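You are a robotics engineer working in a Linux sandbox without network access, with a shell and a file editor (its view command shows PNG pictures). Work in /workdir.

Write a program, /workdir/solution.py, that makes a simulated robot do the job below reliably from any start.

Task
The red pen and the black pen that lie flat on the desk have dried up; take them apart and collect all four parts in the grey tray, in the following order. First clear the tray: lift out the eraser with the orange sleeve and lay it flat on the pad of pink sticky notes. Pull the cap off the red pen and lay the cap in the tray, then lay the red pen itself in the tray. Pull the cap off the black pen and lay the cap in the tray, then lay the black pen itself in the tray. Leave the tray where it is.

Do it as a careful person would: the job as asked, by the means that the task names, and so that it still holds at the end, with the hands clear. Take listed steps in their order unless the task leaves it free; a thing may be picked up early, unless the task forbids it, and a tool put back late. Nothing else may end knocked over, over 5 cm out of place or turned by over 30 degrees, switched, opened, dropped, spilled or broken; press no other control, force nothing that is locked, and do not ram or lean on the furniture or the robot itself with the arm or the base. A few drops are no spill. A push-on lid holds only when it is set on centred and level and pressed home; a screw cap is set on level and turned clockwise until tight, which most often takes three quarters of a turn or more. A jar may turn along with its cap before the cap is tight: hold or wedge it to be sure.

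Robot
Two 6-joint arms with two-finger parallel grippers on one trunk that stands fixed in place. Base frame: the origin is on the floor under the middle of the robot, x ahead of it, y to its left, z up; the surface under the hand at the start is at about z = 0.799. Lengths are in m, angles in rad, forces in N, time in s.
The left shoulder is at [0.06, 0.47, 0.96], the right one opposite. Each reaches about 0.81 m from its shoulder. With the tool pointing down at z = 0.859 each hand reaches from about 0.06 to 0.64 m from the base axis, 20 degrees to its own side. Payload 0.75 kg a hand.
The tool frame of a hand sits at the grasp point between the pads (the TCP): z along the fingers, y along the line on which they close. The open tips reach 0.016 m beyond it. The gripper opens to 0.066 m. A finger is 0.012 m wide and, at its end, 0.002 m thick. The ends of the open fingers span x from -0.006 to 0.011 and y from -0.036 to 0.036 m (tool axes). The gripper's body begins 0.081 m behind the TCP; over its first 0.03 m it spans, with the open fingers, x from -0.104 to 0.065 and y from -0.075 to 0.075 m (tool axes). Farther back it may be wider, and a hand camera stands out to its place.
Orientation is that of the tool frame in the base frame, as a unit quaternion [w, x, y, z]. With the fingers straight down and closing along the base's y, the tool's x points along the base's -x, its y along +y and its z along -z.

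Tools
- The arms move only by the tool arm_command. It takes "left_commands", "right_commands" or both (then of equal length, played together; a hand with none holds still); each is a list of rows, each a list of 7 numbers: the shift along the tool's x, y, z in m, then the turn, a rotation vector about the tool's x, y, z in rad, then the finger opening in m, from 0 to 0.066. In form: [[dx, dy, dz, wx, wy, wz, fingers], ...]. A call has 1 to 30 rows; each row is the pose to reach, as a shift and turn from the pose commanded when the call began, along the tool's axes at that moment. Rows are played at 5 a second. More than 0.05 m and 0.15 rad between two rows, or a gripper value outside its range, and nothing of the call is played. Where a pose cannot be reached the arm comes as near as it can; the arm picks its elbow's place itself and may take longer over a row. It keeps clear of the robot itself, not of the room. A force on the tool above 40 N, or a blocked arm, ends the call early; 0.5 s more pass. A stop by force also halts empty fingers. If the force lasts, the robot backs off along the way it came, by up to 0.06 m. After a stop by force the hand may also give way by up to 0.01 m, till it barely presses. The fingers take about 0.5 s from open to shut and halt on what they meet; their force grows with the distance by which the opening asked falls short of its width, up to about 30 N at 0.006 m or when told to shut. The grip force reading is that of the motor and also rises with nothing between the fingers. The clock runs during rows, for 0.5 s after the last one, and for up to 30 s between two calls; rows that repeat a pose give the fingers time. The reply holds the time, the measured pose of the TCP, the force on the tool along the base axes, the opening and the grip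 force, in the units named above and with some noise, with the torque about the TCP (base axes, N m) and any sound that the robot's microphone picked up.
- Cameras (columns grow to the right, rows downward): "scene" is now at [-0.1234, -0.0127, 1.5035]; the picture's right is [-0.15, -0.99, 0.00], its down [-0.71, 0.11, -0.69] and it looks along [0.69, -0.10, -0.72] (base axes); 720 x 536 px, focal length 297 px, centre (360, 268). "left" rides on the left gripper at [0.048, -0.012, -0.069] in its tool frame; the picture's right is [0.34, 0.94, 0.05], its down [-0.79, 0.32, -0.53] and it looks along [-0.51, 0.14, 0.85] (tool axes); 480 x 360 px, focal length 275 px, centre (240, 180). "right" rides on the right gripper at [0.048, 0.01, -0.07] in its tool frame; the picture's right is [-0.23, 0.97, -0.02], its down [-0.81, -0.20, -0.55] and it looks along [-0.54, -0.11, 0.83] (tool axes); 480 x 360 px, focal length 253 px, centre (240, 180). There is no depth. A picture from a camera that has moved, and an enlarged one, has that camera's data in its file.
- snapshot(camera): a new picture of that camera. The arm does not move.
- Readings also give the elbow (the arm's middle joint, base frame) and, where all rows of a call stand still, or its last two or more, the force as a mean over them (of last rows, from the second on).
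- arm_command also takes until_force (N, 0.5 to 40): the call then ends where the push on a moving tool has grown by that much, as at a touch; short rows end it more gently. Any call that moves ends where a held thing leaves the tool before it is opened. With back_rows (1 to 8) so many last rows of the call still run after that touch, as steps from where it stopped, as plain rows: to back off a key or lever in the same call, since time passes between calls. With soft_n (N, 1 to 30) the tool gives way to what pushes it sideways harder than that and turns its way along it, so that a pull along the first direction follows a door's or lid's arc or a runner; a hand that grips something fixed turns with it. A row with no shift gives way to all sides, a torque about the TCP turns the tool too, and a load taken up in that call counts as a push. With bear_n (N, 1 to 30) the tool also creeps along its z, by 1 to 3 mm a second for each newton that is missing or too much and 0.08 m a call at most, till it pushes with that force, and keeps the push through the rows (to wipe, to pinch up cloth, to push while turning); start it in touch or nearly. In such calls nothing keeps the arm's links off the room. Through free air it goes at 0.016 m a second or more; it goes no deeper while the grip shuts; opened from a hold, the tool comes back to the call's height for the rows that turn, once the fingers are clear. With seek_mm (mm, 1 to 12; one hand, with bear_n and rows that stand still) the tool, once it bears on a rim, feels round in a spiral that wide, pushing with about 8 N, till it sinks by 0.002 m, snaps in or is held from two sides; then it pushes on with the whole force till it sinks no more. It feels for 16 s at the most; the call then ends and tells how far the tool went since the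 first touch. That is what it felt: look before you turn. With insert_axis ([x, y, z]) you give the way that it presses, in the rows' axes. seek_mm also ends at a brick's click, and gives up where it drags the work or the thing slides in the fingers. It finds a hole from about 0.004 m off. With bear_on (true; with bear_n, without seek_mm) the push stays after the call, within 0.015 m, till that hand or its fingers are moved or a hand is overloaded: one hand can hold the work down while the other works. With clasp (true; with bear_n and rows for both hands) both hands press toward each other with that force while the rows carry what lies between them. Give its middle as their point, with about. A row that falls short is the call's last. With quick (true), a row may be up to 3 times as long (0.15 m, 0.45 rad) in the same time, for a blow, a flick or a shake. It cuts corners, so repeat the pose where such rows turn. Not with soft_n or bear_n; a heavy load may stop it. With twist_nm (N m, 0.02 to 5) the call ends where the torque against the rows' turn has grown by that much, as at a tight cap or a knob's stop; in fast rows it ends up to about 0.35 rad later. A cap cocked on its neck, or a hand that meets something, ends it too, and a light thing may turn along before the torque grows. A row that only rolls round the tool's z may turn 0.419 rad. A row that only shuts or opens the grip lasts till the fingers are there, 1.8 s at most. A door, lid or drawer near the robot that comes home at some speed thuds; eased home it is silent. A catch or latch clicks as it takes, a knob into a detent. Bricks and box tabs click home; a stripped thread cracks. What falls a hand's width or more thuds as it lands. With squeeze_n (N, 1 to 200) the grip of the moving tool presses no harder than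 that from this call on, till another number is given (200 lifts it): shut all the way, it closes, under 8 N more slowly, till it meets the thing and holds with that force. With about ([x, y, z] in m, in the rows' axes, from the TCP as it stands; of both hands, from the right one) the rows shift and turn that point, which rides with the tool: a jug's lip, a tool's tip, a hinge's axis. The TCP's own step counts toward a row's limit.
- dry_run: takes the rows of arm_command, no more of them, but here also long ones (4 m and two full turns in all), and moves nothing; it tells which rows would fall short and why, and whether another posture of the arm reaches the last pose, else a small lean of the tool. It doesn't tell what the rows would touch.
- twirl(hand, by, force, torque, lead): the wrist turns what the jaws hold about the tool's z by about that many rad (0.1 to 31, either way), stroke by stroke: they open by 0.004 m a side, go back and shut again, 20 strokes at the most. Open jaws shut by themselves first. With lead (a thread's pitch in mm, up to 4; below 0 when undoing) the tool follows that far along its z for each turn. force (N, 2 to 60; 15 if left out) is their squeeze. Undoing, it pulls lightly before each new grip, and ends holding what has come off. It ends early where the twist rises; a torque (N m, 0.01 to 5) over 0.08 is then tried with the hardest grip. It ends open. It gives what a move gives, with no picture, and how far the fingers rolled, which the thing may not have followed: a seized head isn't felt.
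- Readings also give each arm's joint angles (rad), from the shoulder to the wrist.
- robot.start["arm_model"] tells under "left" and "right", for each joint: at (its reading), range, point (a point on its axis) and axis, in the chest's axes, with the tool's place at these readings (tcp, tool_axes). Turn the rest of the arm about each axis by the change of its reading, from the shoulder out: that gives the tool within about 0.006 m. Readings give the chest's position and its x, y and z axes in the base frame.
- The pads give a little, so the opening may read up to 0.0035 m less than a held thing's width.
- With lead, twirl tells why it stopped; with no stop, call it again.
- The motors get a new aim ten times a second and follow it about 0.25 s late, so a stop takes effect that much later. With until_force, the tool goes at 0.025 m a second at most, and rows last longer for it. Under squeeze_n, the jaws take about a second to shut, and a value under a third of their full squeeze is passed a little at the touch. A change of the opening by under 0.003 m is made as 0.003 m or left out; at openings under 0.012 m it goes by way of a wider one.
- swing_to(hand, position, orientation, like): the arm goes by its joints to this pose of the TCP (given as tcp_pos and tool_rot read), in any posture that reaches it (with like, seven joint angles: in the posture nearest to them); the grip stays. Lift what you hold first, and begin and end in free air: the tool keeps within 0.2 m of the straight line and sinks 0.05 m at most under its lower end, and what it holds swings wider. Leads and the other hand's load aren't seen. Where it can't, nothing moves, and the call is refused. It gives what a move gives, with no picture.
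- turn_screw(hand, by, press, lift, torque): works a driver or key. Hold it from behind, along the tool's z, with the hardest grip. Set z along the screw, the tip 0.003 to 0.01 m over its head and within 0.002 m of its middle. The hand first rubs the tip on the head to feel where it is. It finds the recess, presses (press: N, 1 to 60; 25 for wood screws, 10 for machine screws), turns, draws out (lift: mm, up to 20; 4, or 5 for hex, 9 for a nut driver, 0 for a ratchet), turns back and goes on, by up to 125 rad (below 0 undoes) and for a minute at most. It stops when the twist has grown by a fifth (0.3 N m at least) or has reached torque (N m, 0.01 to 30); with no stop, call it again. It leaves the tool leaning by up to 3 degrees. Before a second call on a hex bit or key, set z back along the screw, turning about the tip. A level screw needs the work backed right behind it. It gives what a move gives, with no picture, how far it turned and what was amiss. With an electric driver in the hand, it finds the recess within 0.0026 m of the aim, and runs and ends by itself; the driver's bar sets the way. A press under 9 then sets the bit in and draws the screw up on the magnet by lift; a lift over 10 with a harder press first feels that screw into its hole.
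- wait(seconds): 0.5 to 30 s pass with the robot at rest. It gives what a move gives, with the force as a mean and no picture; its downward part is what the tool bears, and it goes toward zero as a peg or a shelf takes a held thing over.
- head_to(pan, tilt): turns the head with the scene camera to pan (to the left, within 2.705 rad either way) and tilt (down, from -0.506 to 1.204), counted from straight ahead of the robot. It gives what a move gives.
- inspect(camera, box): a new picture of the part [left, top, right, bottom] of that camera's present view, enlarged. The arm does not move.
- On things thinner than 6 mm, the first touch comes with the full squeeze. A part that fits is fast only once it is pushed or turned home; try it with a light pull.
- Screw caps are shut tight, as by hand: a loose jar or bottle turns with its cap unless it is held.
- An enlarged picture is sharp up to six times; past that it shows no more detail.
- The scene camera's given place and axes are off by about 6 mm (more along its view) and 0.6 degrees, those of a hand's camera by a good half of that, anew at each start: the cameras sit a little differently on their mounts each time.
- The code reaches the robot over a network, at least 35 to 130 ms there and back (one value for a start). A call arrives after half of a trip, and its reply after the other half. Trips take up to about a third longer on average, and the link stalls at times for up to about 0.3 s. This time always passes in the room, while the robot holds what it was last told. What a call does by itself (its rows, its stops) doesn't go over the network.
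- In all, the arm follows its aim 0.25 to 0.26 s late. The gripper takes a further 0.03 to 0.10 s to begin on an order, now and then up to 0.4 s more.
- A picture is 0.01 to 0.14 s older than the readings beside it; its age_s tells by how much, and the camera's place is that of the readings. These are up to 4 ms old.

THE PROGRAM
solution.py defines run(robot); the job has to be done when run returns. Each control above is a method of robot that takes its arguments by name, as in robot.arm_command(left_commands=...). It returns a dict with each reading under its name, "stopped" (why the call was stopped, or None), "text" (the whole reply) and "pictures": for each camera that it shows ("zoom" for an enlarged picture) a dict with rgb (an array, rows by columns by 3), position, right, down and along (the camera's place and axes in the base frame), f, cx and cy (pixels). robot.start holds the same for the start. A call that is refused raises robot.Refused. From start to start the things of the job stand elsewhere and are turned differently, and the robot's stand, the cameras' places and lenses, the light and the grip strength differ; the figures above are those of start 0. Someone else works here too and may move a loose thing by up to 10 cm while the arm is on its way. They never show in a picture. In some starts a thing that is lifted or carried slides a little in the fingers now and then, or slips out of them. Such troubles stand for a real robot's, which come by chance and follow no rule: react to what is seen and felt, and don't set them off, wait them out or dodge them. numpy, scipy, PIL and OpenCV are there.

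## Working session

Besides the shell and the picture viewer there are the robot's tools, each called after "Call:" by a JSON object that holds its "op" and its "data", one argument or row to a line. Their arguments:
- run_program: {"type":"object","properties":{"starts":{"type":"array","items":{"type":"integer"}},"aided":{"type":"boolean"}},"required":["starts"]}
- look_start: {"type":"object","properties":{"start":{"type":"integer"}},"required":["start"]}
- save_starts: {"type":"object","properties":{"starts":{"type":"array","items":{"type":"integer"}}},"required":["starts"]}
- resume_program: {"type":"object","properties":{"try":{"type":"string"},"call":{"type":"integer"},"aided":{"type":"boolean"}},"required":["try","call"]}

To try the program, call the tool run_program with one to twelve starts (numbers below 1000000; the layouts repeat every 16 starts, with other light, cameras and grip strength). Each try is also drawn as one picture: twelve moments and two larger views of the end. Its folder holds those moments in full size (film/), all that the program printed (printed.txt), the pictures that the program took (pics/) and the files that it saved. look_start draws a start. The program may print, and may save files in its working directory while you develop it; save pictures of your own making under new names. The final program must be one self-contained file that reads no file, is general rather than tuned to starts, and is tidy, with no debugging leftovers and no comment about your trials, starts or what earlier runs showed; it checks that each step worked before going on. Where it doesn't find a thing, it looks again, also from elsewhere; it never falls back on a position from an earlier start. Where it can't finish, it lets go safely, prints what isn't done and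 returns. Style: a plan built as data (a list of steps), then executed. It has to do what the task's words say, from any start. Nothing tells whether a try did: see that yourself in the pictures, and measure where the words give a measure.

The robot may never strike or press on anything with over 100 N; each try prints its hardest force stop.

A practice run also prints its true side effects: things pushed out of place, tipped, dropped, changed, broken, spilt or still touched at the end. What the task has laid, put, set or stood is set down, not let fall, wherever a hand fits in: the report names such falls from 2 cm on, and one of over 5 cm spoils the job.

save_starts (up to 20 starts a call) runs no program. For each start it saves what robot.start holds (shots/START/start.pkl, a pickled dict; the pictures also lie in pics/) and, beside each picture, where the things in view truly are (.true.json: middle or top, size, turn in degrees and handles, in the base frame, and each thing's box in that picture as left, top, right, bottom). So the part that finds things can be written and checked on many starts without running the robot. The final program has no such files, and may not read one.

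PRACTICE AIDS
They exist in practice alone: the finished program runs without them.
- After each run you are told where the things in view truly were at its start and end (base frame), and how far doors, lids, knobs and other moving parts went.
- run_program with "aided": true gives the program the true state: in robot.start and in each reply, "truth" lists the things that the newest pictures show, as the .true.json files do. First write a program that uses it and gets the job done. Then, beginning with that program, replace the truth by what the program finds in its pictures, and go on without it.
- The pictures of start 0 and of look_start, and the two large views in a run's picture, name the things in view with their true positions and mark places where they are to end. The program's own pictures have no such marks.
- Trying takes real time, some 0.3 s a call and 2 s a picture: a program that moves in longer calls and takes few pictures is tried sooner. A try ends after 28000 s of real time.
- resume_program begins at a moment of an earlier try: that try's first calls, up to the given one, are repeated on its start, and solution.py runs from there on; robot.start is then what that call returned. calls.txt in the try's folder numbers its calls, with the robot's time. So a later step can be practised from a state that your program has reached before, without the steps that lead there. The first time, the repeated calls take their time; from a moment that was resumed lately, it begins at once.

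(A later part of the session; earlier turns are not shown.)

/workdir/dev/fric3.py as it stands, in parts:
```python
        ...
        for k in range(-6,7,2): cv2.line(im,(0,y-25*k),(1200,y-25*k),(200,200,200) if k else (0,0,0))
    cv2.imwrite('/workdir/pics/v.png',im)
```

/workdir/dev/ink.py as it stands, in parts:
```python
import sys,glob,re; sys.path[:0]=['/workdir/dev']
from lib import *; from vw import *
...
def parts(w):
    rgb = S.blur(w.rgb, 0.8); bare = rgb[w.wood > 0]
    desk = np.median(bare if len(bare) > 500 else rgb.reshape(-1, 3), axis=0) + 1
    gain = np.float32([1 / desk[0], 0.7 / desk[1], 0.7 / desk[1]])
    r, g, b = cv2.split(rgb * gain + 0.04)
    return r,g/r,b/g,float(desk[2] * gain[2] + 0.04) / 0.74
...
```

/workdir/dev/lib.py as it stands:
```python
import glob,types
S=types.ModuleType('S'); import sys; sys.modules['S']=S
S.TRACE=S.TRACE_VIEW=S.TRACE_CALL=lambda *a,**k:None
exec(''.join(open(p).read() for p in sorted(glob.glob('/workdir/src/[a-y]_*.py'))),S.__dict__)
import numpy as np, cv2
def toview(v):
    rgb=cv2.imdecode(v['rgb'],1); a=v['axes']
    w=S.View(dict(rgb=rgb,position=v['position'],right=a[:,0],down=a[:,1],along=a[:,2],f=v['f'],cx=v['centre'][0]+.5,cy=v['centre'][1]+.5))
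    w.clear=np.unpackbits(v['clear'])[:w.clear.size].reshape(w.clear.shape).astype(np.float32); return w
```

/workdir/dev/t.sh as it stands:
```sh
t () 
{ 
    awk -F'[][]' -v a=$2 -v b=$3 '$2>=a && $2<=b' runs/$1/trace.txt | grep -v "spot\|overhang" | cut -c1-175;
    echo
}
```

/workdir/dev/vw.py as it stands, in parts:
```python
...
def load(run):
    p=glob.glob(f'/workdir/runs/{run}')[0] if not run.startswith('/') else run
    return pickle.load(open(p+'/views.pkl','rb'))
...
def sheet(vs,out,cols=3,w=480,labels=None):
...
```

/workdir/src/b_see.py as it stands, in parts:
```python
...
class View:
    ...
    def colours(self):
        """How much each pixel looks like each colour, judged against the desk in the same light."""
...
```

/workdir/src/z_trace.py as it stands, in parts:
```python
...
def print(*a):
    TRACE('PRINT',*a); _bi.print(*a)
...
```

Call:
{"op": "run_program", "data": {
  "starts": [38,41,46,50,55,56,32,36]
}}

```text
start 38: the program ran to its end; ended at 242 s after 211 calls; force stops 0; side effects: none; picture: runs/020_start38/film.png
truly, at the start (base frame, m): eraser middle [0.605, -0.111, 0.807], turned 3.0 degrees; pink sticky notes middle [0.437, 0.029, 0.802], turned -33.0 degrees; red pen middle [0.473, -0.147, 0.802], turned -17.0 degrees; grey stamp tray middle [0.605, -0.111, 0.808], turned 3.0 degrees; grey stamp tray top [0.605, -0.111, 0.801], turned 3.0 degrees; black pen middle [0.408, -0.147, 0.802], turned -11.0 degrees; black pen cap middle [0.398, -0.198, 0.803], turned -11.0 degrees; red pen cap middle [0.458, -0.197, 0.803], turned -17.0 degrees; stamped sheet middle [0.594, -0.422, 0.797], its own corners [[0.504, -0.309, 0.799], [0.484, -0.521, 0.797], [0.688, -0.538, 0.8], [0.703, -0.324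, 0.797]], 100% lying open; blank white sheet middle [0.613, 0.251, 0.797], its own corners [[0.54, 0.356, 0.8], [0.539, 0.146, 0.8], [0.687, 0.146, 0.797], [0.688, 0.356, 0.797]], 100% lying open; violet ink pad lid middle [0.516, -0.65, 0.809], turned to -0.0 degrees (shut 0.0, open 178.0); violet ink pad middle [0.516, -0.651, 0.802], turned -115.0 degrees
truly, at the end (base frame, m): eraser middle [0.442, 0.03, 0.813], turned 12.0 degrees; pink sticky notes middle [0.437, 0.029, 0.802], turned -33.0 degrees; red pen middle [0.473, -0.147, 0.802], turned -17.0 degrees; grey stamp tray middle [0.605, -0.111, 0.808], turned 3.0 degrees; grey stamp tray top [0.605, -0.111, 0.801], turned 3.0 degrees; black pen middle [0.408, -0.147, 0.802], turned -11.0 degrees; black pen cap middle [0.398, -0.198, 0.803], turned -11.0 degrees; violet ink pad lid middle [0.516, -0.65, 0.809], turned to -0.0 degrees (shut 0.0, open 178.0); red pen cap middle [0.458, -0.197, 0.803], turned -17.0 degrees; violet ink pad middle [0.516, -0.651, 0.802], turned -115.0 degrees; stamped sheet middle [0.594, -0.422, 0.797], its own corners [[0.504, -0.309, 0.799], [0.484, -0.521, 0.797], [0.688, -0.538, 0.8], [0.703, -0.324, 0.797]], 100% lying open; yellow slip middle [0.601, 0.482, 0.797], its own corners [[0.558, 0.562, 0.8], [0.54, 0.415, 0.797], [0.644, 0.402, 0.8], [0.662, 0.549, 0.797]], 100% lying open; cream stamp middle [0.621, -0.612, 0.816], turned 88.0 degrees; cream stamp cap middle [0.621, -0.612, 0.802], turned 88.0 degrees; blank white sheet middle [0.613, 0.251, 0.797], its own corners [[0.54, 0.356, 0.8], [0.539, 0.146, 0.8], [0.687, 0.146, 0.797], [0.688, 0.356, 0.797]], 100% lying open
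truly, parts that move: violet ink pad lid turns from 0 (shut) to 178 (open) degrees: -0 at the start, -0 to -0 on the way, -0 at the end; red ink pad lid turns from 0 (shut) to 178 (open) degrees: -0 at the start, -0 to -0 on the way, -0 at the end
Trying to pull the cap off the red pen: the red pen is nowhere to be seen
Trying to pull the cap off the red pen: the red pen is nowhere to be seen
Trying to pull the cap off the red pen: the red pen is nowhere to be seen
Trying to pull the cap off the red pen: the red pen is nowhere to be seen
Trying to pull the cap off the red pen: the red pen is nowhere to be seen
Trying to pull the cap off the red pen: the red pen is nowhere to be seen
Trying to pull the cap off the red pen: the red pen is nowhere to be seen
Trying to pull the cap off the red pen: the red pen is nowhere to be seen
Not done: pull the cap off the red pen
Not done: lay the red cap in the tray
Not done: lay the red barrel in the tray
Not done: pull the cap off the black pen
Not done: lay the black cap in the tray
Not done: lay the black barrel in the tray

start 41: the program ran to its end; ended at 535 s after 483 calls; force stops 2, the hardest at 40 N; side effects: none; picture: runs/020_start41/film.png
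truly, at the start (base frame, m): eraser middle [0.631, -0.096, 0.808], turned 3.0 degrees; pink sticky notes middle [0.518, -0.006, 0.804], turned 95.0 degrees; red pen middle [0.495, -0.163, 0.804], turned 8.0 degrees; grey stamp tray middle [0.631, -0.096, 0.809], turned 3.0 degrees; grey stamp tray top [0.631, -0.096, 0.802], turned 3.0 degrees; black pen middle [0.44, -0.156, 0.804], turned 22.0 degrees; black pen cap middle [0.46, -0.204, 0.805], turned 22.0 degrees; red pen cap middle [0.503, -0.214, 0.805], turned 8.0 degrees
truly, at the end (base frame, m): eraser middle [0.522, -0.002, 0.815], turned 50.0 degrees; pink sticky notes middle [0.518, -0.006, 0.804], turned 95.0 degrees; red pen middle [0.634, -0.096, 0.806], turned -14.0 degrees; grey stamp tray middle [0.626, -0.094, 0.809], turned 4.0 degrees; grey stamp tray top [0.626, -0.094, 0.802], turned 4.0 degrees; black pen middle [0.613, -0.096, 0.806], turned -15.0 degrees; yellow slip middle [0.549, 0.491, 0.799], its own corners [[0.496, 0.565, 0.801], [0.497, 0.417, 0.798], [0.602, 0.418, 0.802], [0.601, 0.566, 0.798]], 100% lying open; violet ink pad lid middle [0.573, -0.612, 0.81], turned to -0.0 degrees (shut 0.0, open 178.0); violet ink pad middle [0.573, -0.613, 0.803], turned -77.0 degrees; blank white sheet middle [0.592, 0.264, 0.799], its own corners [[0.505, 0.358, 0.801], [0.532, 0.15, 0.802], [0.679, 0.169, 0.798], [0.652, 0.378, 0.798]], 100% lying open; stamped sheet middle [0.662, -0.406, 0.799], its own corners [[0.558, -0.306, 0.801], [0.566, -0.518, 0.798], [0.77, -0.508, 0.802], [0.757, -0.294, 0.798]], 100% lying open
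truly, parts that move: violet ink pad lid turns from 0 (shut) to 178 (open) degrees: -0 at the start, -0 to -0 on the way, -0 at the end; red ink pad lid turns from 0 (shut) to 178 (open) degrees: -0 at the start, -0 to -0 on the way, -0 at the end
Trying to pull the cap off the black pen: the cap did not come off
Trying to pull the cap off the black pen: the cap did not come off
Done: the eraser lies on the pad and the four parts lie in the tray.

start 46: the program ran to its end; ended at 431 s after 373 calls; force stops 0; side effects: none; picture: runs/020_start46/film.png
truly, at the start (base frame, m): eraser middle [0.675, 0.131, 0.807], turned 24.0 degrees; pink sticky notes middle [0.629, 0.298, 0.803], turned -105.0 degrees; red pen middle [0.527, 0.055, 0.803], turned 3.0 degrees; grey stamp tray middle [0.675, 0.131, 0.808], turned 24.0 degrees; grey stamp tray top [0.675, 0.131, 0.801], turned 24.0 degrees; black pen middle [0.477, 0.043, 0.803], turned -4.0 degrees; black pen cap middle [0.474, -0.009, 0.804], turned -4.0 degrees; red pen cap middle [0.53, 0.003, 0.804], turned 3.0 degrees; blank white sheet middle [0.626, 0.484, 0.798], its own corners [[0.538, 0.577, 0.8], [0.568, 0.369, 0.801], [0.714, 0.39, 0.798], [0.684, 0.598, 0.798]], 100% lying open; stamped sheet middle [0.703, -0.185, 0.798], its own corners [[0.598, -0.086, 0.8], [0.608, -0.299, 0.798], [0.813, -0.286, 0.801], [0.797, -0.072, 0.798]], 100% lying open
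truly, at the end (base frame, m): eraser middle [0.636, 0.302, 0.813], turned 26.0 degrees; pink sticky notes middle [0.629, 0.298, 0.803], turned -105.0 degrees; red pen middle [0.681, 0.137, 0.805], turned 44.0 degrees; grey stamp tray middle [0.676, 0.132, 0.808], turned 23.0 degrees; grey stamp tray top [0.676, 0.132, 0.801], turned 23.0 degrees; black pen middle [0.664, 0.126, 0.805], turned 43.0 degrees; blank white sheet middle [0.626, 0.484, 0.798], its own corners [[0.538, 0.577, 0.8], [0.568, 0.369, 0.801], [0.714, 0.39, 0.798], [0.684, 0.598, 0.798]], 100% lying open; violet ink pad lid middle [0.639, -0.405, 0.809], turned to -0.0 degrees (shut 0.0, open 178.0); violet ink pad middle [0.639, -0.406, 0.802], turned -123.0 degrees; yellow slip middle [0.581, 0.711, 0.798], its own corners [[0.527, 0.783, 0.8], [0.53, 0.635, 0.798], [0.634, 0.638, 0.801], [0.632, 0.786, 0.798]], 100% lying open
truly, parts that move: violet ink pad lid turns from 0 (shut) to 178 (open) degrees: -0 at the start, -0 to -0 on the way, -0 at the end; red ink pad lid turns from 0 (shut) to 178 (open) degrees: -0 at the start, -0 to -0 on the way, -0 at the end
Trying to lay the eraser on the pad: the fingers did not close on the eraser
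Done: the eraser lies on the pad and the four parts lie in the tray.

start 50: the program ran to its end; ended at 404 s after 336 calls; force stops 0; side effects: none; picture: runs/020_start50/film.png
truly, at the start (base frame, m): eraser middle [0.608, -0.045, 0.818], turned -19.0 degrees; pink sticky notes middle [0.434, 0.116, 0.813], turned -80.0 degrees; red pen middle [0.484, -0.108, 0.814], turned -12.0 degrees; grey stamp tray middle [0.608, -0.045, 0.819], turned -19.0 degrees; grey stamp tray top [0.608, -0.045, 0.812], turned -19.0 degrees; black pen middle [0.413, -0.099, 0.814], turned -9.0 degrees; black pen cap middle [0.405, -0.15, 0.815], turned -9.0 degrees; red pen cap middle [0.473, -0.159, 0.815], turned -12.0 degrees; blank white sheet middle [0.606, 0.31, 0.809], its own corners [[0.529, 0.413, 0.811], [0.536, 0.203, 0.812], [0.684, 0.208, 0.809], [0.676, 0.418, 0.809]], 100% lying open; stamped sheet middle [0.611, -0.363, 0.809], its own corners [[0.518, -0.254, 0.811], [0.505, -0.466, 0.809], [0.709, -0.476, 0.812], [0.717, -0.261, 0.809]], 100% lying open
truly, at the end (base frame, m): eraser middle [0.431, 0.121, 0.824], turned 72.0 degrees; pink sticky notes middle [0.434, 0.116, 0.813], turned -80.0 degrees; red pen middle [0.616, -0.049, 0.816], turned -38.0 degrees; grey stamp tray middle [0.608, -0.046, 0.819], turned -19.0 degrees; grey stamp tray top [0.608, -0.046, 0.812], turned -19.0 degrees; black pen middle [0.596, -0.039, 0.816], turned -38.0 degrees; yellow slip middle [0.585, 0.541, 0.809], its own corners [[0.539, 0.619, 0.811], [0.526, 0.471, 0.809], [0.631, 0.462, 0.812], [0.644, 0.61, 0.809]], 100% lying open; violet ink pad lid middle [0.57, -0.621, 0.82], turned to -0.0 degrees (shut 0.0, open 178.0); violet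 ink pad middle [0.571, -0.621, 0.813], turned -63.0 degrees; stamped sheet middle [0.611, -0.363, 0.809], its own corners [[0.518, -0.254, 0.811], [0.505, -0.466, 0.809], [0.709, -0.476, 0.812], [0.717, -0.261, 0.809]], 100% lying open; blank white sheet middle [0.606, 0.31, 0.809], its own corners [[0.529, 0.413, 0.811], [0.536, 0.203, 0.812], [0.684, 0.208, 0.809], [0.676, 0.418, 0.809]], 100% lying open
truly, parts that move: violet ink pad lid turns from 0 (shut) to 178 (open) degrees: -0 at the start, -0 to -0 on the way, -0 at the end; red ink pad lid turns from 0 (shut) to 178 (open) degrees: -0 at the start, -0 to -0 on the way, -0 at the end
Trying to lay the red barrel in the tray: the fingers did not close on the red barrel
Done: the eraser lies on the pad and the four parts lie in the tray.

start 55: the program ran to its end; ended at 235 s after 202 calls; force stops 0; side effects: none; picture: runs/020_start55/film.png
truly, at the start (base frame, m): eraser middle [0.561, -0.009, 0.8], turned -19.0 degrees; pink sticky notes middle [0.416, 0.202, 0.795], turned -33.0 degrees; red pen middle [0.43, -0.084, 0.796], turned 8.0 degrees; grey stamp tray middle [0.561, -0.009, 0.801], turned -19.0 degrees; grey stamp tray top [0.561, -0.009, 0.794], turned -19.0 degrees; black pen middle [0.368, -0.082, 0.796], turned 11.0 degrees; black pen cap middle [0.379, -0.133, 0.797], turned 11.0 degrees; red pen cap middle [0.438, -0.135, 0.797], turned 8.0 degrees; blank white sheet middle [0.562, 0.34, 0.79], its own corners [[0.485, 0.443, 0.793], [0.492, 0.233, 0.794], [0.64, 0.238, 0.79], [0.632, 0.448, 0.79]], 100% lying open
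truly, at the end (base frame, m): eraser middle [0.416, 0.199, 0.806], turned 11.0 degrees; pink sticky notes middle [0.416, 0.202, 0.795], turned -33.0 degrees; red pen middle [0.43, -0.084, 0.796], turned 8.0 degrees; grey stamp tray middle [0.561, -0.01, 0.801], turned -19.0 degrees; grey stamp tray top [0.561, -0.01, 0.794], turned -19.0 degrees; black pen middle [0.368, -0.082, 0.796], turned 11.0 degrees; violet ink pad lid middle [0.472, -0.525, 0.802], turned to -0.0 degrees (shut 0.0, open 178.0); violet ink pad middle [0.473, -0.526, 0.795], turned -60.0 degrees; yellow slip middle [0.541, 0.571, 0.79], its own corners [[0.495, 0.649, 0.793], [0.482, 0.501, 0.79], [0.587, 0.493, 0.794], [0.6, 0.64, 0.79]], 100% lying open; stamped sheet middle [0.569, -0.333, 0.79], its own corners [[0.474, -0.224, 0.793], [0.462, -0.436, 0.79], [0.667, -0.445, 0.794], [0.674, -0.23, 0.79]], 100% lying open; blank white sheet middle [0.562, 0.34, 0.79], its own corners [[0.485, 0.443, 0.793], [0.492, 0.233, 0.794], [0.64, 0.238, 0.79], [0.632, 0.448, 0.79]], 100% lying open; pink stamp middle [0.605, -0.584, 0.809], turned -69.0 degrees; cream stamp middle [0.627, -0.532, 0.809], turned 144.0 degrees; black pen cap middle [0.379, -0.133, 0.797], turned 11.0 degrees; red pen cap middle [0.438, -0.135, 0.797], turned 8.0 degrees; teal stamp middle [0.655, -0.625, 0.809], turned 44.0 degrees
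truly, parts that move: violet ink pad lid turns from 0 (shut) to 178 (open) degrees: -0 at the start, -0 to -0 on the way, -0 at the end; red ink pad lid turns from 0 (shut) to 178 (open) degrees: -0 at the start, -0 to -0 on the way, -0 at the end; desk lamp switch slides from 0 (shut) to 2 (open) mm: -0 at the start, -0 to -0 on the way, -0 at the end
Trying to pull the cap off the red pen: the fingers came down on something beside the red pen
Trying to pull the cap off the red pen: the fingers came down on something beside the red pen
Trying to pull the cap off the red pen: the fingers came down on something beside the red pen
Trying to pull the cap off the red pen: the fingers came down on something beside the red pen
Trying to pull the cap off the red pen: the fingers came down on something beside the red pen
Trying to pull the cap off the red pen: the fingers came down on something beside the red pen
Trying to pull the cap off the red pen: the fingers came down on something beside the red pen
Trying to pull the cap off the red pen: the fingers came down on something beside the red pen
Not done: pull the cap off the red pen
Not done: lay the red cap in the tray
Not done: lay the red barrel in the tray
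Not done: pull the cap off the black pen
Not done: lay the black cap in the tray
Not done: lay the black barrel in the tray

start 56: the program ran to its end; ended at 386 s after 342 calls; force stops 0; side effects: none; picture: runs/020_start56/film.png
truly, at the start (base frame, m): eraser middle [0.639, 0.077, 0.819], turned -8.0 degrees; pink sticky notes middle [0.401, 0.309, 0.814], turned -117.0 degrees; red pen middle [0.477, 0.008, 0.815], turned 5.0 degrees; grey stamp tray middle [0.639, 0.077, 0.82], turned -8.0 degrees; grey stamp tray top [0.639, 0.077, 0.813], turned -8.0 degrees; black pen middle [0.419, 0.04, 0.815], turned -14.0 degrees; black pen cap middle [0.407, -0.011, 0.816], turned -14.0 degrees; red pen cap middle [0.482, -0.044, 0.816], turned 5.0 degrees; stamped sheet middle [0.593, -0.25, 0.81], its own corners [[0.51, -0.132, 0.812], [0.477, -0.342, 0.81], [0.68, -0.371, 0.813], [0.708, -0.158, 0.81]], 100% lying open; blank white sheet middle [0.653, 0.421, 0.81], its own corners [[0.586, 0.53, 0.812], [0.573, 0.321, 0.813], [0.72, 0.311, 0.81], [0.733, 0.521, 0.81]], 100% lying open
truly, at the end (base frame, m): eraser middle [0.406, 0.31, 0.825], turned 17.0 degrees; pink sticky notes middle [0.401, 0.309, 0.814], turned -117.0 degrees; red pen middle [0.649, 0.078, 0.817], turned 17.0 degrees; grey stamp tray middle [0.636, 0.076, 0.82], turned -8.0 degrees; grey stamp tray top [0.636, 0.076, 0.813], turned -8.0 degrees; black pen middle [0.634, 0.08, 0.817], turned 16.0 degrees; violet ink pad lid middle [0.49, -0.444, 0.821], turned to -0.0 degrees (shut 0.0, open 178.0); violet ink pad middle [0.49, -0.445, 0.814], turned -118.0 degrees; cream stamp middle [0.578, -0.448, 0.828], turned 77.0 degrees; cream stamp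 cap middle [0.578, -0.448, 0.815], turned 77.0 degrees; teal stamp middle [0.591, -0.519, 0.828], turned 42.0 degrees; teal stamp cap middle [0.591, -0.519, 0.815], turned 42.0 degrees; stamped sheet middle [0.593, -0.25, 0.81], its own corners [[0.51, -0.132, 0.812], [0.477, -0.342, 0.81], [0.68, -0.371, 0.813], [0.708, -0.158, 0.81]], 100% lying open; blank white sheet middle [0.653, 0.421, 0.81], its own corners [[0.586, 0.53, 0.812], [0.573, 0.321, 0.813], [0.72, 0.311, 0.81], [0.733, 0.521, 0.81]], 100% lying open
truly, parts that move: violet ink pad lid turns from 0 (shut) to 178 (open) degrees: -0 at the start, -0 to -0 on the way, -0 at the end; red ink pad lid turns from 0 (shut) to 178 (open) degrees: -0 at the start, -0 to -0 on the way, -0 at the end
Done: the eraser lies on the pad and the four parts lie in the tray.

start 32: the program ran to its end; ended at 325 s after 304 calls; force stops 0; side effects: none; picture: runs/020_start32/film.png
truly, at the start (base frame, m): eraser middle [0.633, -0.082, 0.809], turned -2.0 degrees; pink sticky notes middle [0.501, 0.082, 0.803], turned -146.0 degrees; red pen middle [0.464, -0.138, 0.804], turned -6.0 degrees; grey stamp tray middle [0.633, -0.082, 0.81], turned -2.0 degrees; grey stamp tray top [0.633, -0.082, 0.803], turned -2.0 degrees; black pen middle [0.419, -0.128, 0.804], turned -10.0 degrees; black pen cap middle [0.411, -0.18, 0.805], turned -10.0 degrees; red pen cap middle [0.459, -0.19, 0.805], turned -6.0 degrees
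truly, at the end (base frame, m): eraser middle [0.497, 0.083, 0.814], turned 80.0 degrees; pink sticky notes middle [0.501, 0.082, 0.803], turned -146.0 degrees; red pen middle [0.635, -0.082, 0.806], turned -21.0 degrees; grey stamp tray middle [0.629, -0.08, 0.81], turned -2.0 degrees; grey stamp tray top [0.629, -0.08, 0.803], turned -2.0 degrees; black pen middle [0.615, -0.08, 0.806], turned -21.0 degrees; violet ink pad lid middle [0.53, -0.592, 0.811], turned to -0.0 degrees (shut 0.0, open 178.0); violet ink pad middle [0.53, -0.593, 0.804], turned -69.0 degrees; stamped sheet middle [0.603, -0.401, 0.799], its own corners [[0.513, -0.288, 0.801], [0.492, -0.5, 0.799], [0.696, -0.517, 0.802], [0.712, -0.303, 0.799]], 100% lying open; yellow slip middle [0.613, 0.503, 0.799], its own corners [[0.57, 0.583, 0.802], [0.551, 0.436, 0.799], [0.655, 0.423, 0.802], [0.674, 0.57, 0.799]], 100% lying open; teal stamp middle [0.59, -0.682, 0.818], turned 120.0 degrees; teal stamp cap middle [0.59, -0.682, 0.804], turned 120.0 degrees; pink stamp middle [0.659, -0.58, 0.818], turned -66.0 degrees; blank white sheet middle [0.624, 0.272, 0.799], its own corners [[0.551, 0.377, 0.802], [0.55, 0.167, 0.802], [0.698, 0.166, 0.799], [0.699, 0.376, 0.799]], 100% lying open
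truly, parts that move: violet ink pad lid turns from 0 (shut) to 178 (open) degrees: -0 at the start, -0 to -0 on the way, -0 at the end; red ink pad lid turns from 0 (shut) to 178 (open) degrees: -0 at the start, -0 to -0 on the way, -0 at the end
Done: the eraser lies on the pad and the four parts lie in the tray.

start 36: the program ran to its end; ended at 360 s after 339 calls; force stops 0; side effects: none; picture: runs/020_start36/film.png
truly, at the start (base frame, m): eraser middle [0.625, -0.109, 0.801], turned -5.0 degrees; pink sticky notes middle [0.478, 0.089, 0.796], turned 19.0 degrees; red pen middle [0.488, -0.165, 0.796], turned -8.0 degrees; grey stamp tray middle [0.625, -0.109, 0.802], turned -5.0 degrees; grey stamp tray top [0.625, -0.109, 0.795], turned -5.0 degrees; black pen middle [0.417, -0.162, 0.796], turned -4.0 degrees; black pen cap middle [0.414, -0.214, 0.798], turned -4.0 degrees; red pen cap middle [0.481, -0.217, 0.798], turned -8.0 degrees; blank white sheet middle [0.637, 0.231, 0.791], its own corners [[0.568, 0.339, 0.794], [0.559, 0.129, 0.795], [0.707, 0.123, 0.791], [0.716, 0.333, 0.791]], 100% lying open; stamped sheet middle [0.593, -0.441, 0.791], its own corners [[0.507, -0.325, 0.793], [0.479, -0.535, 0.791], [0.682, -0.56, 0.795], [0.705, -0.347, 0.791]], 100% lying open
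truly, at the end (base frame, m): eraser middle [0.478, 0.09, 0.808], turned 64.0 degrees; pink sticky notes middle [0.478, 0.089, 0.796], turned 18.0 degrees; red pen middle [0.631, -0.107, 0.799], turned -23.0 degrees; grey stamp tray middle [0.622, -0.109, 0.802], turned -5.0 degrees; grey stamp tray top [0.622, -0.109, 0.795], turned -5.0 degrees; black pen middle [0.608, -0.109, 0.799], turned -24.0 degrees; violet ink pad lid middle [0.509, -0.652, 0.803], turned to -0.0 degrees (shut 0.0, open 178.0); violet ink pad middle [0.509, -0.653, 0.796], turned -58.0 degrees; stamped sheet middle [0.593, -0.441, 0.791], its own corners [[0.507, -0.325, 0.793], [0.479, -0.535, 0.791], [0.682, -0.56, 0.795], [0.705, -0.347, 0.791]], 100% lying open; yellow slip middle [0.634, 0.462, 0.791], its own corners [[0.594, 0.544, 0.794], [0.57, 0.398, 0.791], [0.674, 0.381, 0.795], [0.698, 0.527, 0.791]], 100% lying open; cream stamp middle [0.609, -0.614, 0.81], turned 146.0 degrees; cream stamp cap middle [0.609, -0.614, 0.796], turned 146.0 degrees
truly, parts that move: violet ink pad lid turns from 0 (shut) to 178 (open) degrees: -0 at the start, -0 to -0 on the way, -0 at the end; red ink pad lid turns from 0 (shut) to 178 (open) degrees: -0 at the start, -0 to -0 on the way, -0 at the end
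Done: the eraser lies on the pad and the four parts lie in the tray.
```

```bash
cd /workdir && python3 dev/rep.py 020 | cut -c1-200 | awk '!s[substr($0,10)]++'; grep "red pen\|desk " runs/020_start38/trace.txt | head -12 | cut -c1-200; source dev/t.sh; grep "desk " runs/020_start55/trace.txt; t 020_start55 50 85
```

```text
== 020_start32
  tray moved 200 [-3.  1.]
   [304] PRINT Done: the eraser lies on the pad and the four parts lie in the tray.
   grip ['26.6'] pulls ['[10.2, -28.6, -8.4] slid 0.19', '[12.4, 24.1, -9.7] slid -0.033'] downs [1, 0, -1, -2, -3, -4] align min 0.75
== 020_start36
  tray moved 198 [-4.  2.]
   grip ['33.3'] pulls ['[10.2, 28.9, -8.5] slid 0.721', '[13.1, -23.8, -9.7] slid 0.341'] downs [3, -1, 0, -1, 1, 0, 0] align min 0.68
== 020_start38
   [71] PRINT Trying to pull the cap off the red pen: the red pen is nowhere to be seen
   [109] PRINT Trying to pull the cap off the red pen: the red pen is nowhere to be seen
   [211] PRINT Not done: pull the cap off the red pen
   [211] PRINT Not done: lay the red cap in the tray
   [211] PRINT Not done: lay the red barrel in the tray
   [211] PRINT Not done: pull the cap off the black pen
   [211] PRINT Not done: lay the black cap in the tray
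   [211] PRINT Not done: lay the black barrel in the tray
   grip ['20.8'] pulls [] downs [1] align min 0.74
== 020_start41
   [241] NOTE arm_command stopped in row 3 (right hand): the force on the tool passed its limit at 40 N  []
   [262] PRINT Trying to pull the cap off the black pen: the cap did not come off
  tray moved 448 [-6.  3.]
   grip ['32.8'] pulls ['[10.0, -29.4, -6.4] slid 0.128', '[12.7, -31.2, -6.7] slid 0.161'] downs [2, 0, 0, -1, -1, 1, -2] align min 0.44
== 020_start46
   [30] PRINT Trying to lay the eraser on the pad: the fingers did not close on the eraser
   [76] align failed
   grip ['23.0'] pulls ['[16.0, -29.6, -6.9] slid -0.85', '[15.1, -22.0, -7.3] slid -0.732'] downs [6, 0, 1, -1, 1, -1, -1] align min 0.37
== 020_start50
   [189] PRINT Trying to lay the red barrel in the tray: the fingers did not close on the red barrel
   grip ['32.8'] pulls ['[8.0, 31.9, -8.6] slid -0.216', '[10.9, 26.1, -7.4] slid 0.104'] downs [2, -1, 1, 0, 3, 0] align min 0.67
== 020_start55
   [73] PRINT Trying to pull the cap off the red pen: the fingers came down on something beside the red pen
   [106] PRINT Trying to pull the cap off the red pen: the fingers came down on something beside the red pen
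   grip ['33.0'] pulls [] downs [5] align min 0.78
== 020_start56
  tray moved 200 [-4. -1.]
   grip ['25.8'] pulls ['[17.9, -26.4, -6.5] slid 0.422', '[17.4, 23.2, -7.1] slid -0.318'] downs [0, -1, 2, 0, 0, 1, 0] align min 0.72
[13] desk 800.231 [(array([-5.2,  2.8,  1.9]), array([-14.2, -11.8,  -1.3])), (array([-3.3,  2. ,  5.9]), array([-13.6,  -7.9,   1.3]))]
[16]    spot red pen (array([734. , 234.7]), 71, 0.94, 0.43)
[17]    spot red pen (array([735.1, 238.9]), 74, 0.98, 0.22)
[56]    spot red pen (array([734.8, 235.6]), 71, 0.94, 0.43)
[57]    spot red pen (array([737.2, 235.6]), -108, 0.95, 0.24)
[59]    spot red pen (array([ 452. , -161.1]), -110, 0.98, 0.35)
[60]    spot red pen (array([ 455.8, -149.3]), -110, 0.94, 0.31)
[61]    spot red pen (array([ 453.6, -158.6]), -110, 0.94, 0.39)
[61]    spot red pen (array([ 455.8, -149.3]), -110, 0.94, 0.31)
[62]    spot red pen None
[63]    spot red pen (array([ 453.6, -158.5]), -110, 0.94, 0.41)
[63]    spot red pen (array([ 455.8, -149.3]), -110, 0.94, 0.31)
[13] desk 790.004 [(array([-4. ,  0.9,  0.8]), array([ 7.9, -2.3, -0.5])), (array([-1.2,  2.4, -1.1]), array([2.7, 7.1, 0.5]))]
[50]   move left [420.1 207.7 814.9] [11.2 -0.1 36.9] err [0.1 0.1 1.2] [-0.1 -0.1  0.1] [0.7, -2.5, 5.9] [ -8.8 -10.1] 0.022
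[51]   move left [420.2 207.8 812.1] [11.1 -0.2 37.1] err [-0.6  0.3 -0.8] [0.2 0.2 0. ] [0.6, -0.1, 5.0] [-8. -7.] 0.022
[52]   move left [419.6 208.  807.3] [11.2  0.  37.1] err [ 0.6 -0.8  1.4] [-0.2 -0.2  0.2] [0.7, -2.7, 8.7] [-11.8 -13.2] 0.022
[53]   move left [420.2 207.3 804.8] [11.1 -0.2 37.3] err [0.8 0.  2.5] [-0.3  0.1  0.2] [0.2, -1.3, 11.5] [-14.9 -14.4] 0.022
[54]   move left [421.  207.3 803.3] [10.7 -0.1 37.5] err [ 0.9 -0.3  3.7] [ 0.1 -0.1  0.4] [-5.7, 4.1, 16.5] [-20.7 -10.3] 0.022
[54] set down eraser 4.99 [422.7 209.  799.5] 11.053
[57]   move left [420.9 206.5 832. ] [11.1 -0.4 37.5] err [-0.6 -2.4 -2. ] [-0.3 -0.4 -0.4] [-0.7, 0.9, -9.7] [ 7.5 11.2] 0.029
[58]   move left [420.3 204.1 858. ] [10.8 -0.8 37.1] err [ 1.  -0.9  0. ] [0. 0. 0.] [-0.1, 0.2, -10.8] [ 8.9 12.3] 0.029
[59]   move left [280. 470. 980.] [-40.1   0.    0. ] err [ 1.5 -5.4 10.8] [ 0.5 -1.5  1.8] [2.9, -0.8, -9.9] [ 5.7 13.5] 0.029
[64] STEP ('uncap', 'red') 0 t 68.5
[64] pull cost inf
[64] ROUTE red pen left 1.1 Hold(name='red pen', along=0.005, skew=3.141592653589793, lean=0.5585053606381855, width=0.011856419469213172) [-31.2   0.   32. ] [-90.   0.  32.]
[65]   move left [705.4 384.4 858. ] [-31.2   0.   32. ] err [ -9.9   1.  -28.1] [-0.5  0.  -1.8] [-24.6, 1.2, 1.9] [-9.8  7.6] 0.029
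[66]   move left [705.4 384.4 858. ] [-31.2   0.   32. ] err [ 2.4 -1.  -3.1] [ 0.1 -0.2  0. ] [-1.1, -1.3, -8.7] [10.8 12.7] 0.029
[67] align 0.78 [ 7.4 -2.1  4.6] [ 9.9 19.6 -0. ]
[67] still there? red pen 0.392 0.482
[68]   move left [722.5 374.1 807. ] [-31.2   0.   32. ] err [-1.8  0.   4.3] [-0.   0.1  0.4] [-27.8, -0.4, 3.0] [-10.2   6.2] 0.029
[69]   move left [722.5 374.1 807. ] [-31.2   0.   32. ] err [1.3 0.  2.1] [0.1 0.2 0.5] [-30.3, 0.8, 3.5] [-11.1   6.1] 0.029
[70] still there? red pen 0.413 0.678
[71]   move left [723.8 374.1 805.1] [-31.1   0.2  32.5] err [0.1 0.3 3.8] [ 0.  -0.1 -0.2] [5.9, 0.1, 7.0] [-13.5 -14.1] 0.028
[72]   move left [723.9 374.4 804.9] [-31.1   0.1  32.3] err [1.  0.1 3.8] [-0.1  0.2  0.3] [-0.7, 0.1, 8.7] [-16.8 -14. ] 0.028
[73]   move left [724.9 374.5 804.7] [-31.1   0.3  32.6] err [ 1.  -0.1  4. ] [-0.   0.1  0.2] [-19.3, 0.6, 11.7] [-23.4 -11. ] 0.028
[73] PRINT Trying to pull the cap off the red pen: the fingers came down on something beside the red pen
[74]   move left [725.9 374.4 858. ] [-31.1   0.4  32.8] err [ -3.2  -0.  -17.5] [-0.1 -0.4 -0.7] [-1.1, -0.2, -9.3] [12.2 13.7] 0.029
[75]   move left [725.9 374.4 858. ] [-31.1   0.4  32.8] err [2.3 1.1 0.2] [ 0.5  0.1 -0.4] [-0.8, 1.3, -8.7] [11.3 12.7] 0.029
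[76]   move left [280. 470. 980.] [-40.1   0.    0. ] err [ 5.1  0.1 22.9] [-0.   0.9  2.5] [13.2, -0.7, 3.6] [ 4.5 -9.6] 0.029
[81] STEP ('uncap', 'red') 1 t 89.0
[81] pull cost inf
[81] ROUTE red pen left 1.0 Hold(name='red pen', along=0.005, skew=3.141592653589793, lean=0.5585053606381855, width=0.011290062716676224) [-30.4   0.   32. ] [-75.   0.  32.]
[82]   move left [705.2 386.3 858. ] [-30.4   0.   32. ] err [-14.4   0.8 -26.2] [-0.6 -0.1 -1.9] [-23.4, 1.3, 1.2] [-8.5  8.9] 0.029
[83]   move left [705.2 386.3 858. ] [-30.4   0.   32. ] err [ 2.5 -1.3 -0.7] [-0.  -0.1  0.4] [-26.2, 0.9, -1.1] [-6.9 10.2] 0.029
[84] align 0.79 [0.5 1.  0.2] [-1.4  2.2 -4.1]
[84] still there? red pen 0.393 0.623
[85]   move left [722.5 376.1 807. ] [-30.4   0.   32. ] err [-0.3  1.2 -1.5] [ 0.1 -0.2 -0.7] [-26.3, 2.0, 4.2] [-11.9   3.3] 0.029
```

```bash
cd /workdir && grep "spot red pen\|spot black pen" runs/020_start55/trace.txt | head -8 | cut -c1-200; cat > dev/cm.py <<'EOF'
import sys; sys.path[:0]=['/workdir/dev']; args=sys.argv[1:]; sys.argv=['x']
from lib import *; from vw import *
from ink import parts
ims=[]
for a in args[1:]:
    run,n=a.split(':'); n=int(n)
    v=[v for v in load(run) if v['n']==n][-1]; w=toview(v); r,g,b,db=parts(w); print(run,n,db,w.rgb.shape,np.median(w.rgb[w.wood>0],axis=0))
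    ims+=[np.clip(w.rgb*220/np.percentile(w.rgb,99),0,255).astype(np.uint8)]+[cv2.applyColorMap((np.clip(x,0,1)*255).astype(np.uint8),cv2.COLORMAP_JET)[...,::-1].copy() for x in (g,b)]+[np.repeat((w.colours[args[0]]*255).astype(np.uint8)[...,None],3,2)]
sheet(ims,'/workdir/pics/v.png',4,480)
EOF
python3 dev/cm.py red 020_start38:14 020_start38:60 020_start55:14
```

```text
[16]    spot red pen (array([726.2, 372.6]), -30, 0.94, 0.49)
[17]    spot red pen (array([726.8, 371.7]), 149, 0.98, 0.52)
[17]    spot black pen (array([373.2, -81.2]), -79, 0.98, 0.68)
[18]    spot black pen (array([373. , -81.6]), -79, 0.99, 0.74)
[63]    spot red pen (array([726.8, 371.5]), 149, 0.99, 0.52)
[63]    spot red pen (array([725.8, 373.6]), 150, 0.94, 0.48)
[63]    spot red pen (array([726.8, 371.5]), 149, 0.99, 0.52)
[64]    spot black pen (array([372.8, -81.8]), -80, 1.0, 0.7)
020_start38 14 0.2564463663745571 (536, 720, 3) [76. 61. 12.]
020_start38 60 0.26140378133670705 (536, 720, 3) [76. 61. 13.]
020_start55 14 0.1561663138705331 (536, 720, 3) [86. 55.  5.]
```

View /workdir/pics/v.png

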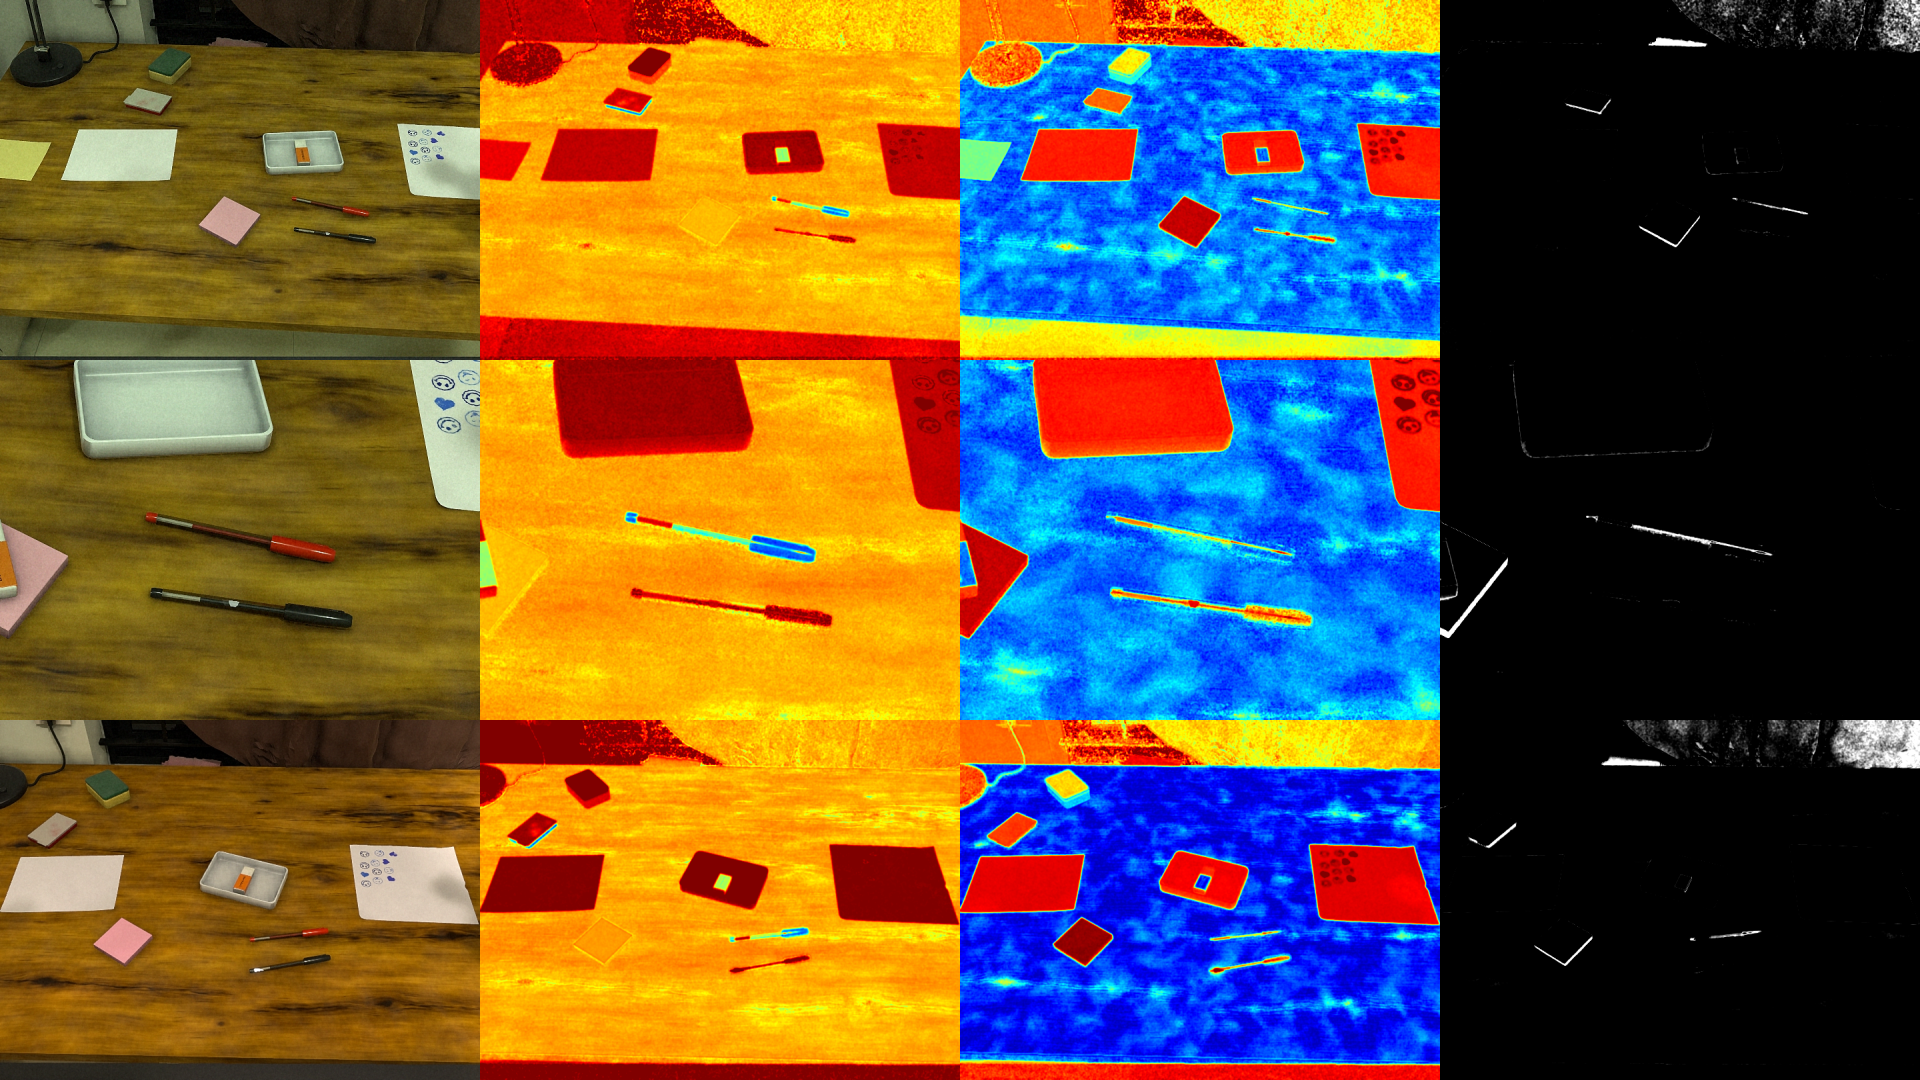

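```bash
cd /workdir && cat dev/cond.py; ls shots | wc -l; ls shots/38 shots/38/pics; python3 -c "
import json;d=json.load(open('shots/38/pics/000_scene.true.json'));print(str(d)[:700])"
```

```text
import sys,glob,re; sys.path[:0]=['/workdir/dev']
from lib import *; from vw import *
from scipy.ndimage import map_coordinates
from multiprocessing import Pool
np.set_printoptions(precision=1,suppress=True,linewidth=200)
def one(d):
    L=open(d+'/trace.txt').read().splitlines(); vs=load(d); out=[]
    z=[l for l in L if '] desk ' in l]
    if not z: return out
    z=float(z[0].split()[2])/1000; M=S.DeskMap(toview(vs[0]),z)
    for v in vs[3:]:
        if v['tag'] in('left','right'):
            w=toview(v); p=M.patch(w,2.5,5000)
            al=[l for l in L if l.startswith(f"[{v['n']}] align")][0]
            if p is None: out.append((99,d[-11:],al,0,0)); continue
            rays,seen=p; world=rays@w.axes.T; dist=np.linalg.norm(world,axis=1)
            pivot=v['frame'][0]
            def hits(c):
                R=S.turn(c[:3]); o=pivot+R@(w.position-pivot)+c[3:]; wd=world@R.T
                return o[:2]+wd[:,:2]*(z-o[2])/wd[:,2:]
            ex=lambda c: map_coordinates(M.grain[2.5],((hits(c)-M.CORNER)/M.CELL).T,order=1)
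            J=np.column_stack([(ex(s)-ex(-s))/(2*s.sum()) for s in np.diag([.002]*3+[.0004]*3)])
            C=np.linalg.inv(J.T@J/len(J))
            out.append((np.sqrt(np.trace(C[3:,3:]))*1000,d[-11:],al,np.degrees(v['pose'][3:]),round(float(M.bare_share(v['pose'][:2],0.06)),2)))
    return out
if __name__=='__main__':
    with Pool(8) as P: R=sum(P.map(one,sorted(sum([glob.glob('/workdir/runs/'+a+'*') for a in sys.argv[1:]],[]))),[])
    R.sort(key=lambda r:-r[0]); print(len(R),np.percentile([r[0] for r in R],[10,50,75,90]))
    for r in R[:32]: print('%.0f'%r[0],*r[1:])
60
shots/38:
pics
start.pkl

shots/38/pics:
000_left.json
000_left.png
000_left.true.json
000_right.json
000_right.png
000_right.true.json
000_scene.json
000_scene.png
000_scene.true.json
{'time_s': 0.0, 'things': [{'name': 'eraser', 'centre': [0.605, -0.111, 0.807], 'size': [0.066, 0.024, 0.012], 'yaw': 3.0, 'tilt': 0, 'foot_top_z': [0.801, 0.813], 'box': [375, 205, 386, 222]}, {'name': 'pink sticky notes', 'centre': [0.437, 0.029, 0.802], 'size': [0.079, 0.079, 0.01], 'yaw': -33.0, 'tilt': 0, 'foot_top_z': [0.797, 0.807], 'box': [319, 243, 356, 273]}, {'name': 'red pen', 'centre': [0.473, -0.147, 0.802], 'size': [0.008, 0.008, 0.13], 'yaw': -17.0, 'tilt': 89, 'foot_top_z': [0.797, 0.807], 'box': [375, 241, 407, 247]}, {'name': 'grey stamp tray', 'centre': [0.605, -0.111, 0.808], 'size': [0.1, 0.15, 0.022], 'yaw': 3.0, 'tilt': 0, 'foot_top_z': [0.797, 0.819], 'box': [355, 19
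```

Call:
{"op": "save_starts", "data": {
  "starts": [60,61,62,63,64,65,66,67,68,69,70,71,72,73,74,75,76,77,78,79]
}}

```text
shots/60: start.pkl, pics/000_scene.true.json, pics/000_right.true.json, pics/000_left.true.json
shots/61: start.pkl, pics/000_scene.true.json, pics/000_right.true.json, pics/000_left.true.json
shots/62: start.pkl, pics/000_scene.true.json, pics/000_right.true.json, pics/000_left.true.json
shots/63: start.pkl, pics/000_scene.true.json, pics/000_right.true.json, pics/000_left.true.json
shots/64: start.pkl, pics/000_scene.true.json, pics/000_right.true.json, pics/000_left.true.json
shots/65: start.pkl, pics/000_scene.true.json, pics/000_right.true.json, pics/000_left.true.json
shots/66: start.pkl, pics/000_scene.true.json, pics/000_right.true.json, pics/000_left.true.json
shots/67: start.pkl, pics/000_scene.true.json, pics/000_right.true.json, pics/000_left.true.json
shots/68: start.pkl, pics/000_scene.true.json, pics/000_right.true.json, pics/000_left.true.json
shots/69: start.pkl, pics/000_scene.true.json, pics/000_right.true.json, pics/000_left.true.json
shots/70: start.pkl, pics/000_scene.true.json, pics/000_right.true.json, pics/000_left.true.json
shots/71: start.pkl, pics/000_scene.true.json, pics/000_right.true.json, pics/000_left.true.json
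shots/72: start.pkl, pics/000_scene.true.json, pics/000_right.true.json, pics/000_left.true.json
shots/73: start.pkl, pics/000_scene.true.json, pics/000_right.true.json, pics/000_left.true.json
shots/74: start.pkl, pics/000_scene.true.json, pics/000_right.true.json, pics/000_left.true.json
shots/75: start.pkl, pics/000_scene.true.json, pics/000_right.true.json, pics/000_left.true.json
shots/76: start.pkl, pics/000_scene.true.json, pics/000_right.true.json, pics/000_left.true.json
shots/77: start.pkl, pics/000_scene.true.json, pics/000_right.true.json, pics/000_left.true.json
shots/78: start.pkl, pics/000_scene.true.json, pics/000_right.true.json, pics/000_left.true.json
shots/79: start.pkl, pics/000_scene.true.json, pics/000_right.true.json, pics/000_left.true.json
```

Call:
{"op": "save_starts", "data": {
  "starts": [80,81,82,83,84,85,86,87,88,89,90,91,92,93,94,95,96,97,98,99]
}}

```text
shots/80: start.pkl, pics/000_scene.true.json, pics/000_right.true.json, pics/000_left.true.json
shots/81: start.pkl, pics/000_scene.true.json, pics/000_right.true.json, pics/000_left.true.json
shots/82: start.pkl, pics/000_scene.true.json, pics/000_right.true.json, pics/000_left.true.json
shots/83: start.pkl, pics/000_scene.true.json, pics/000_right.true.json, pics/000_left.true.json
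shots/84: start.pkl, pics/000_scene.true.json, pics/000_right.true.json, pics/000_left.true.json
shots/85: start.pkl, pics/000_scene.true.json, pics/000_right.true.json, pics/000_left.true.json
shots/86: start.pkl, pics/000_scene.true.json, pics/000_right.true.json, pics/000_left.true.json
shots/87: start.pkl, pics/000_scene.true.json, pics/000_right.true.json, pics/000_left.true.json
shots/88: start.pkl, pics/000_scene.true.json, pics/000_right.true.json, pics/000_left.true.json
shots/89: start.pkl, pics/000_scene.true.json, pics/000_right.true.json, pics/000_left.true.json
shots/90: start.pkl, pics/000_scene.true.json, pics/000_right.true.json, pics/000_left.true.json
shots/91: start.pkl, pics/000_scene.true.json, pics/000_right.true.json, pics/000_left.true.json
shots/92: start.pkl, pics/000_scene.true.json, pics/000_right.true.json, pics/000_left.true.json
shots/93: start.pkl, pics/000_scene.true.json, pics/000_right.true.json, pics/000_left.true.json
shots/94: start.pkl, pics/000_scene.true.json, pics/000_right.true.json, pics/000_left.true.json
shots/95: start.pkl, pics/000_scene.true.json, pics/000_right.true.json, pics/000_left.true.json
shots/96: start.pkl, pics/000_scene.true.json, pics/000_right.true.json, pics/000_left.true.json
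shots/97: start.pkl, pics/000_scene.true.json, pics/000_right.true.json, pics/000_left.true.json
shots/98: start.pkl, pics/000_scene.true.json, pics/000_right.true.json, pics/000_left.true.json
shots/99: start.pkl, pics/000_scene.true.json, pics/000_right.true.json, pics/000_left.true.json
```

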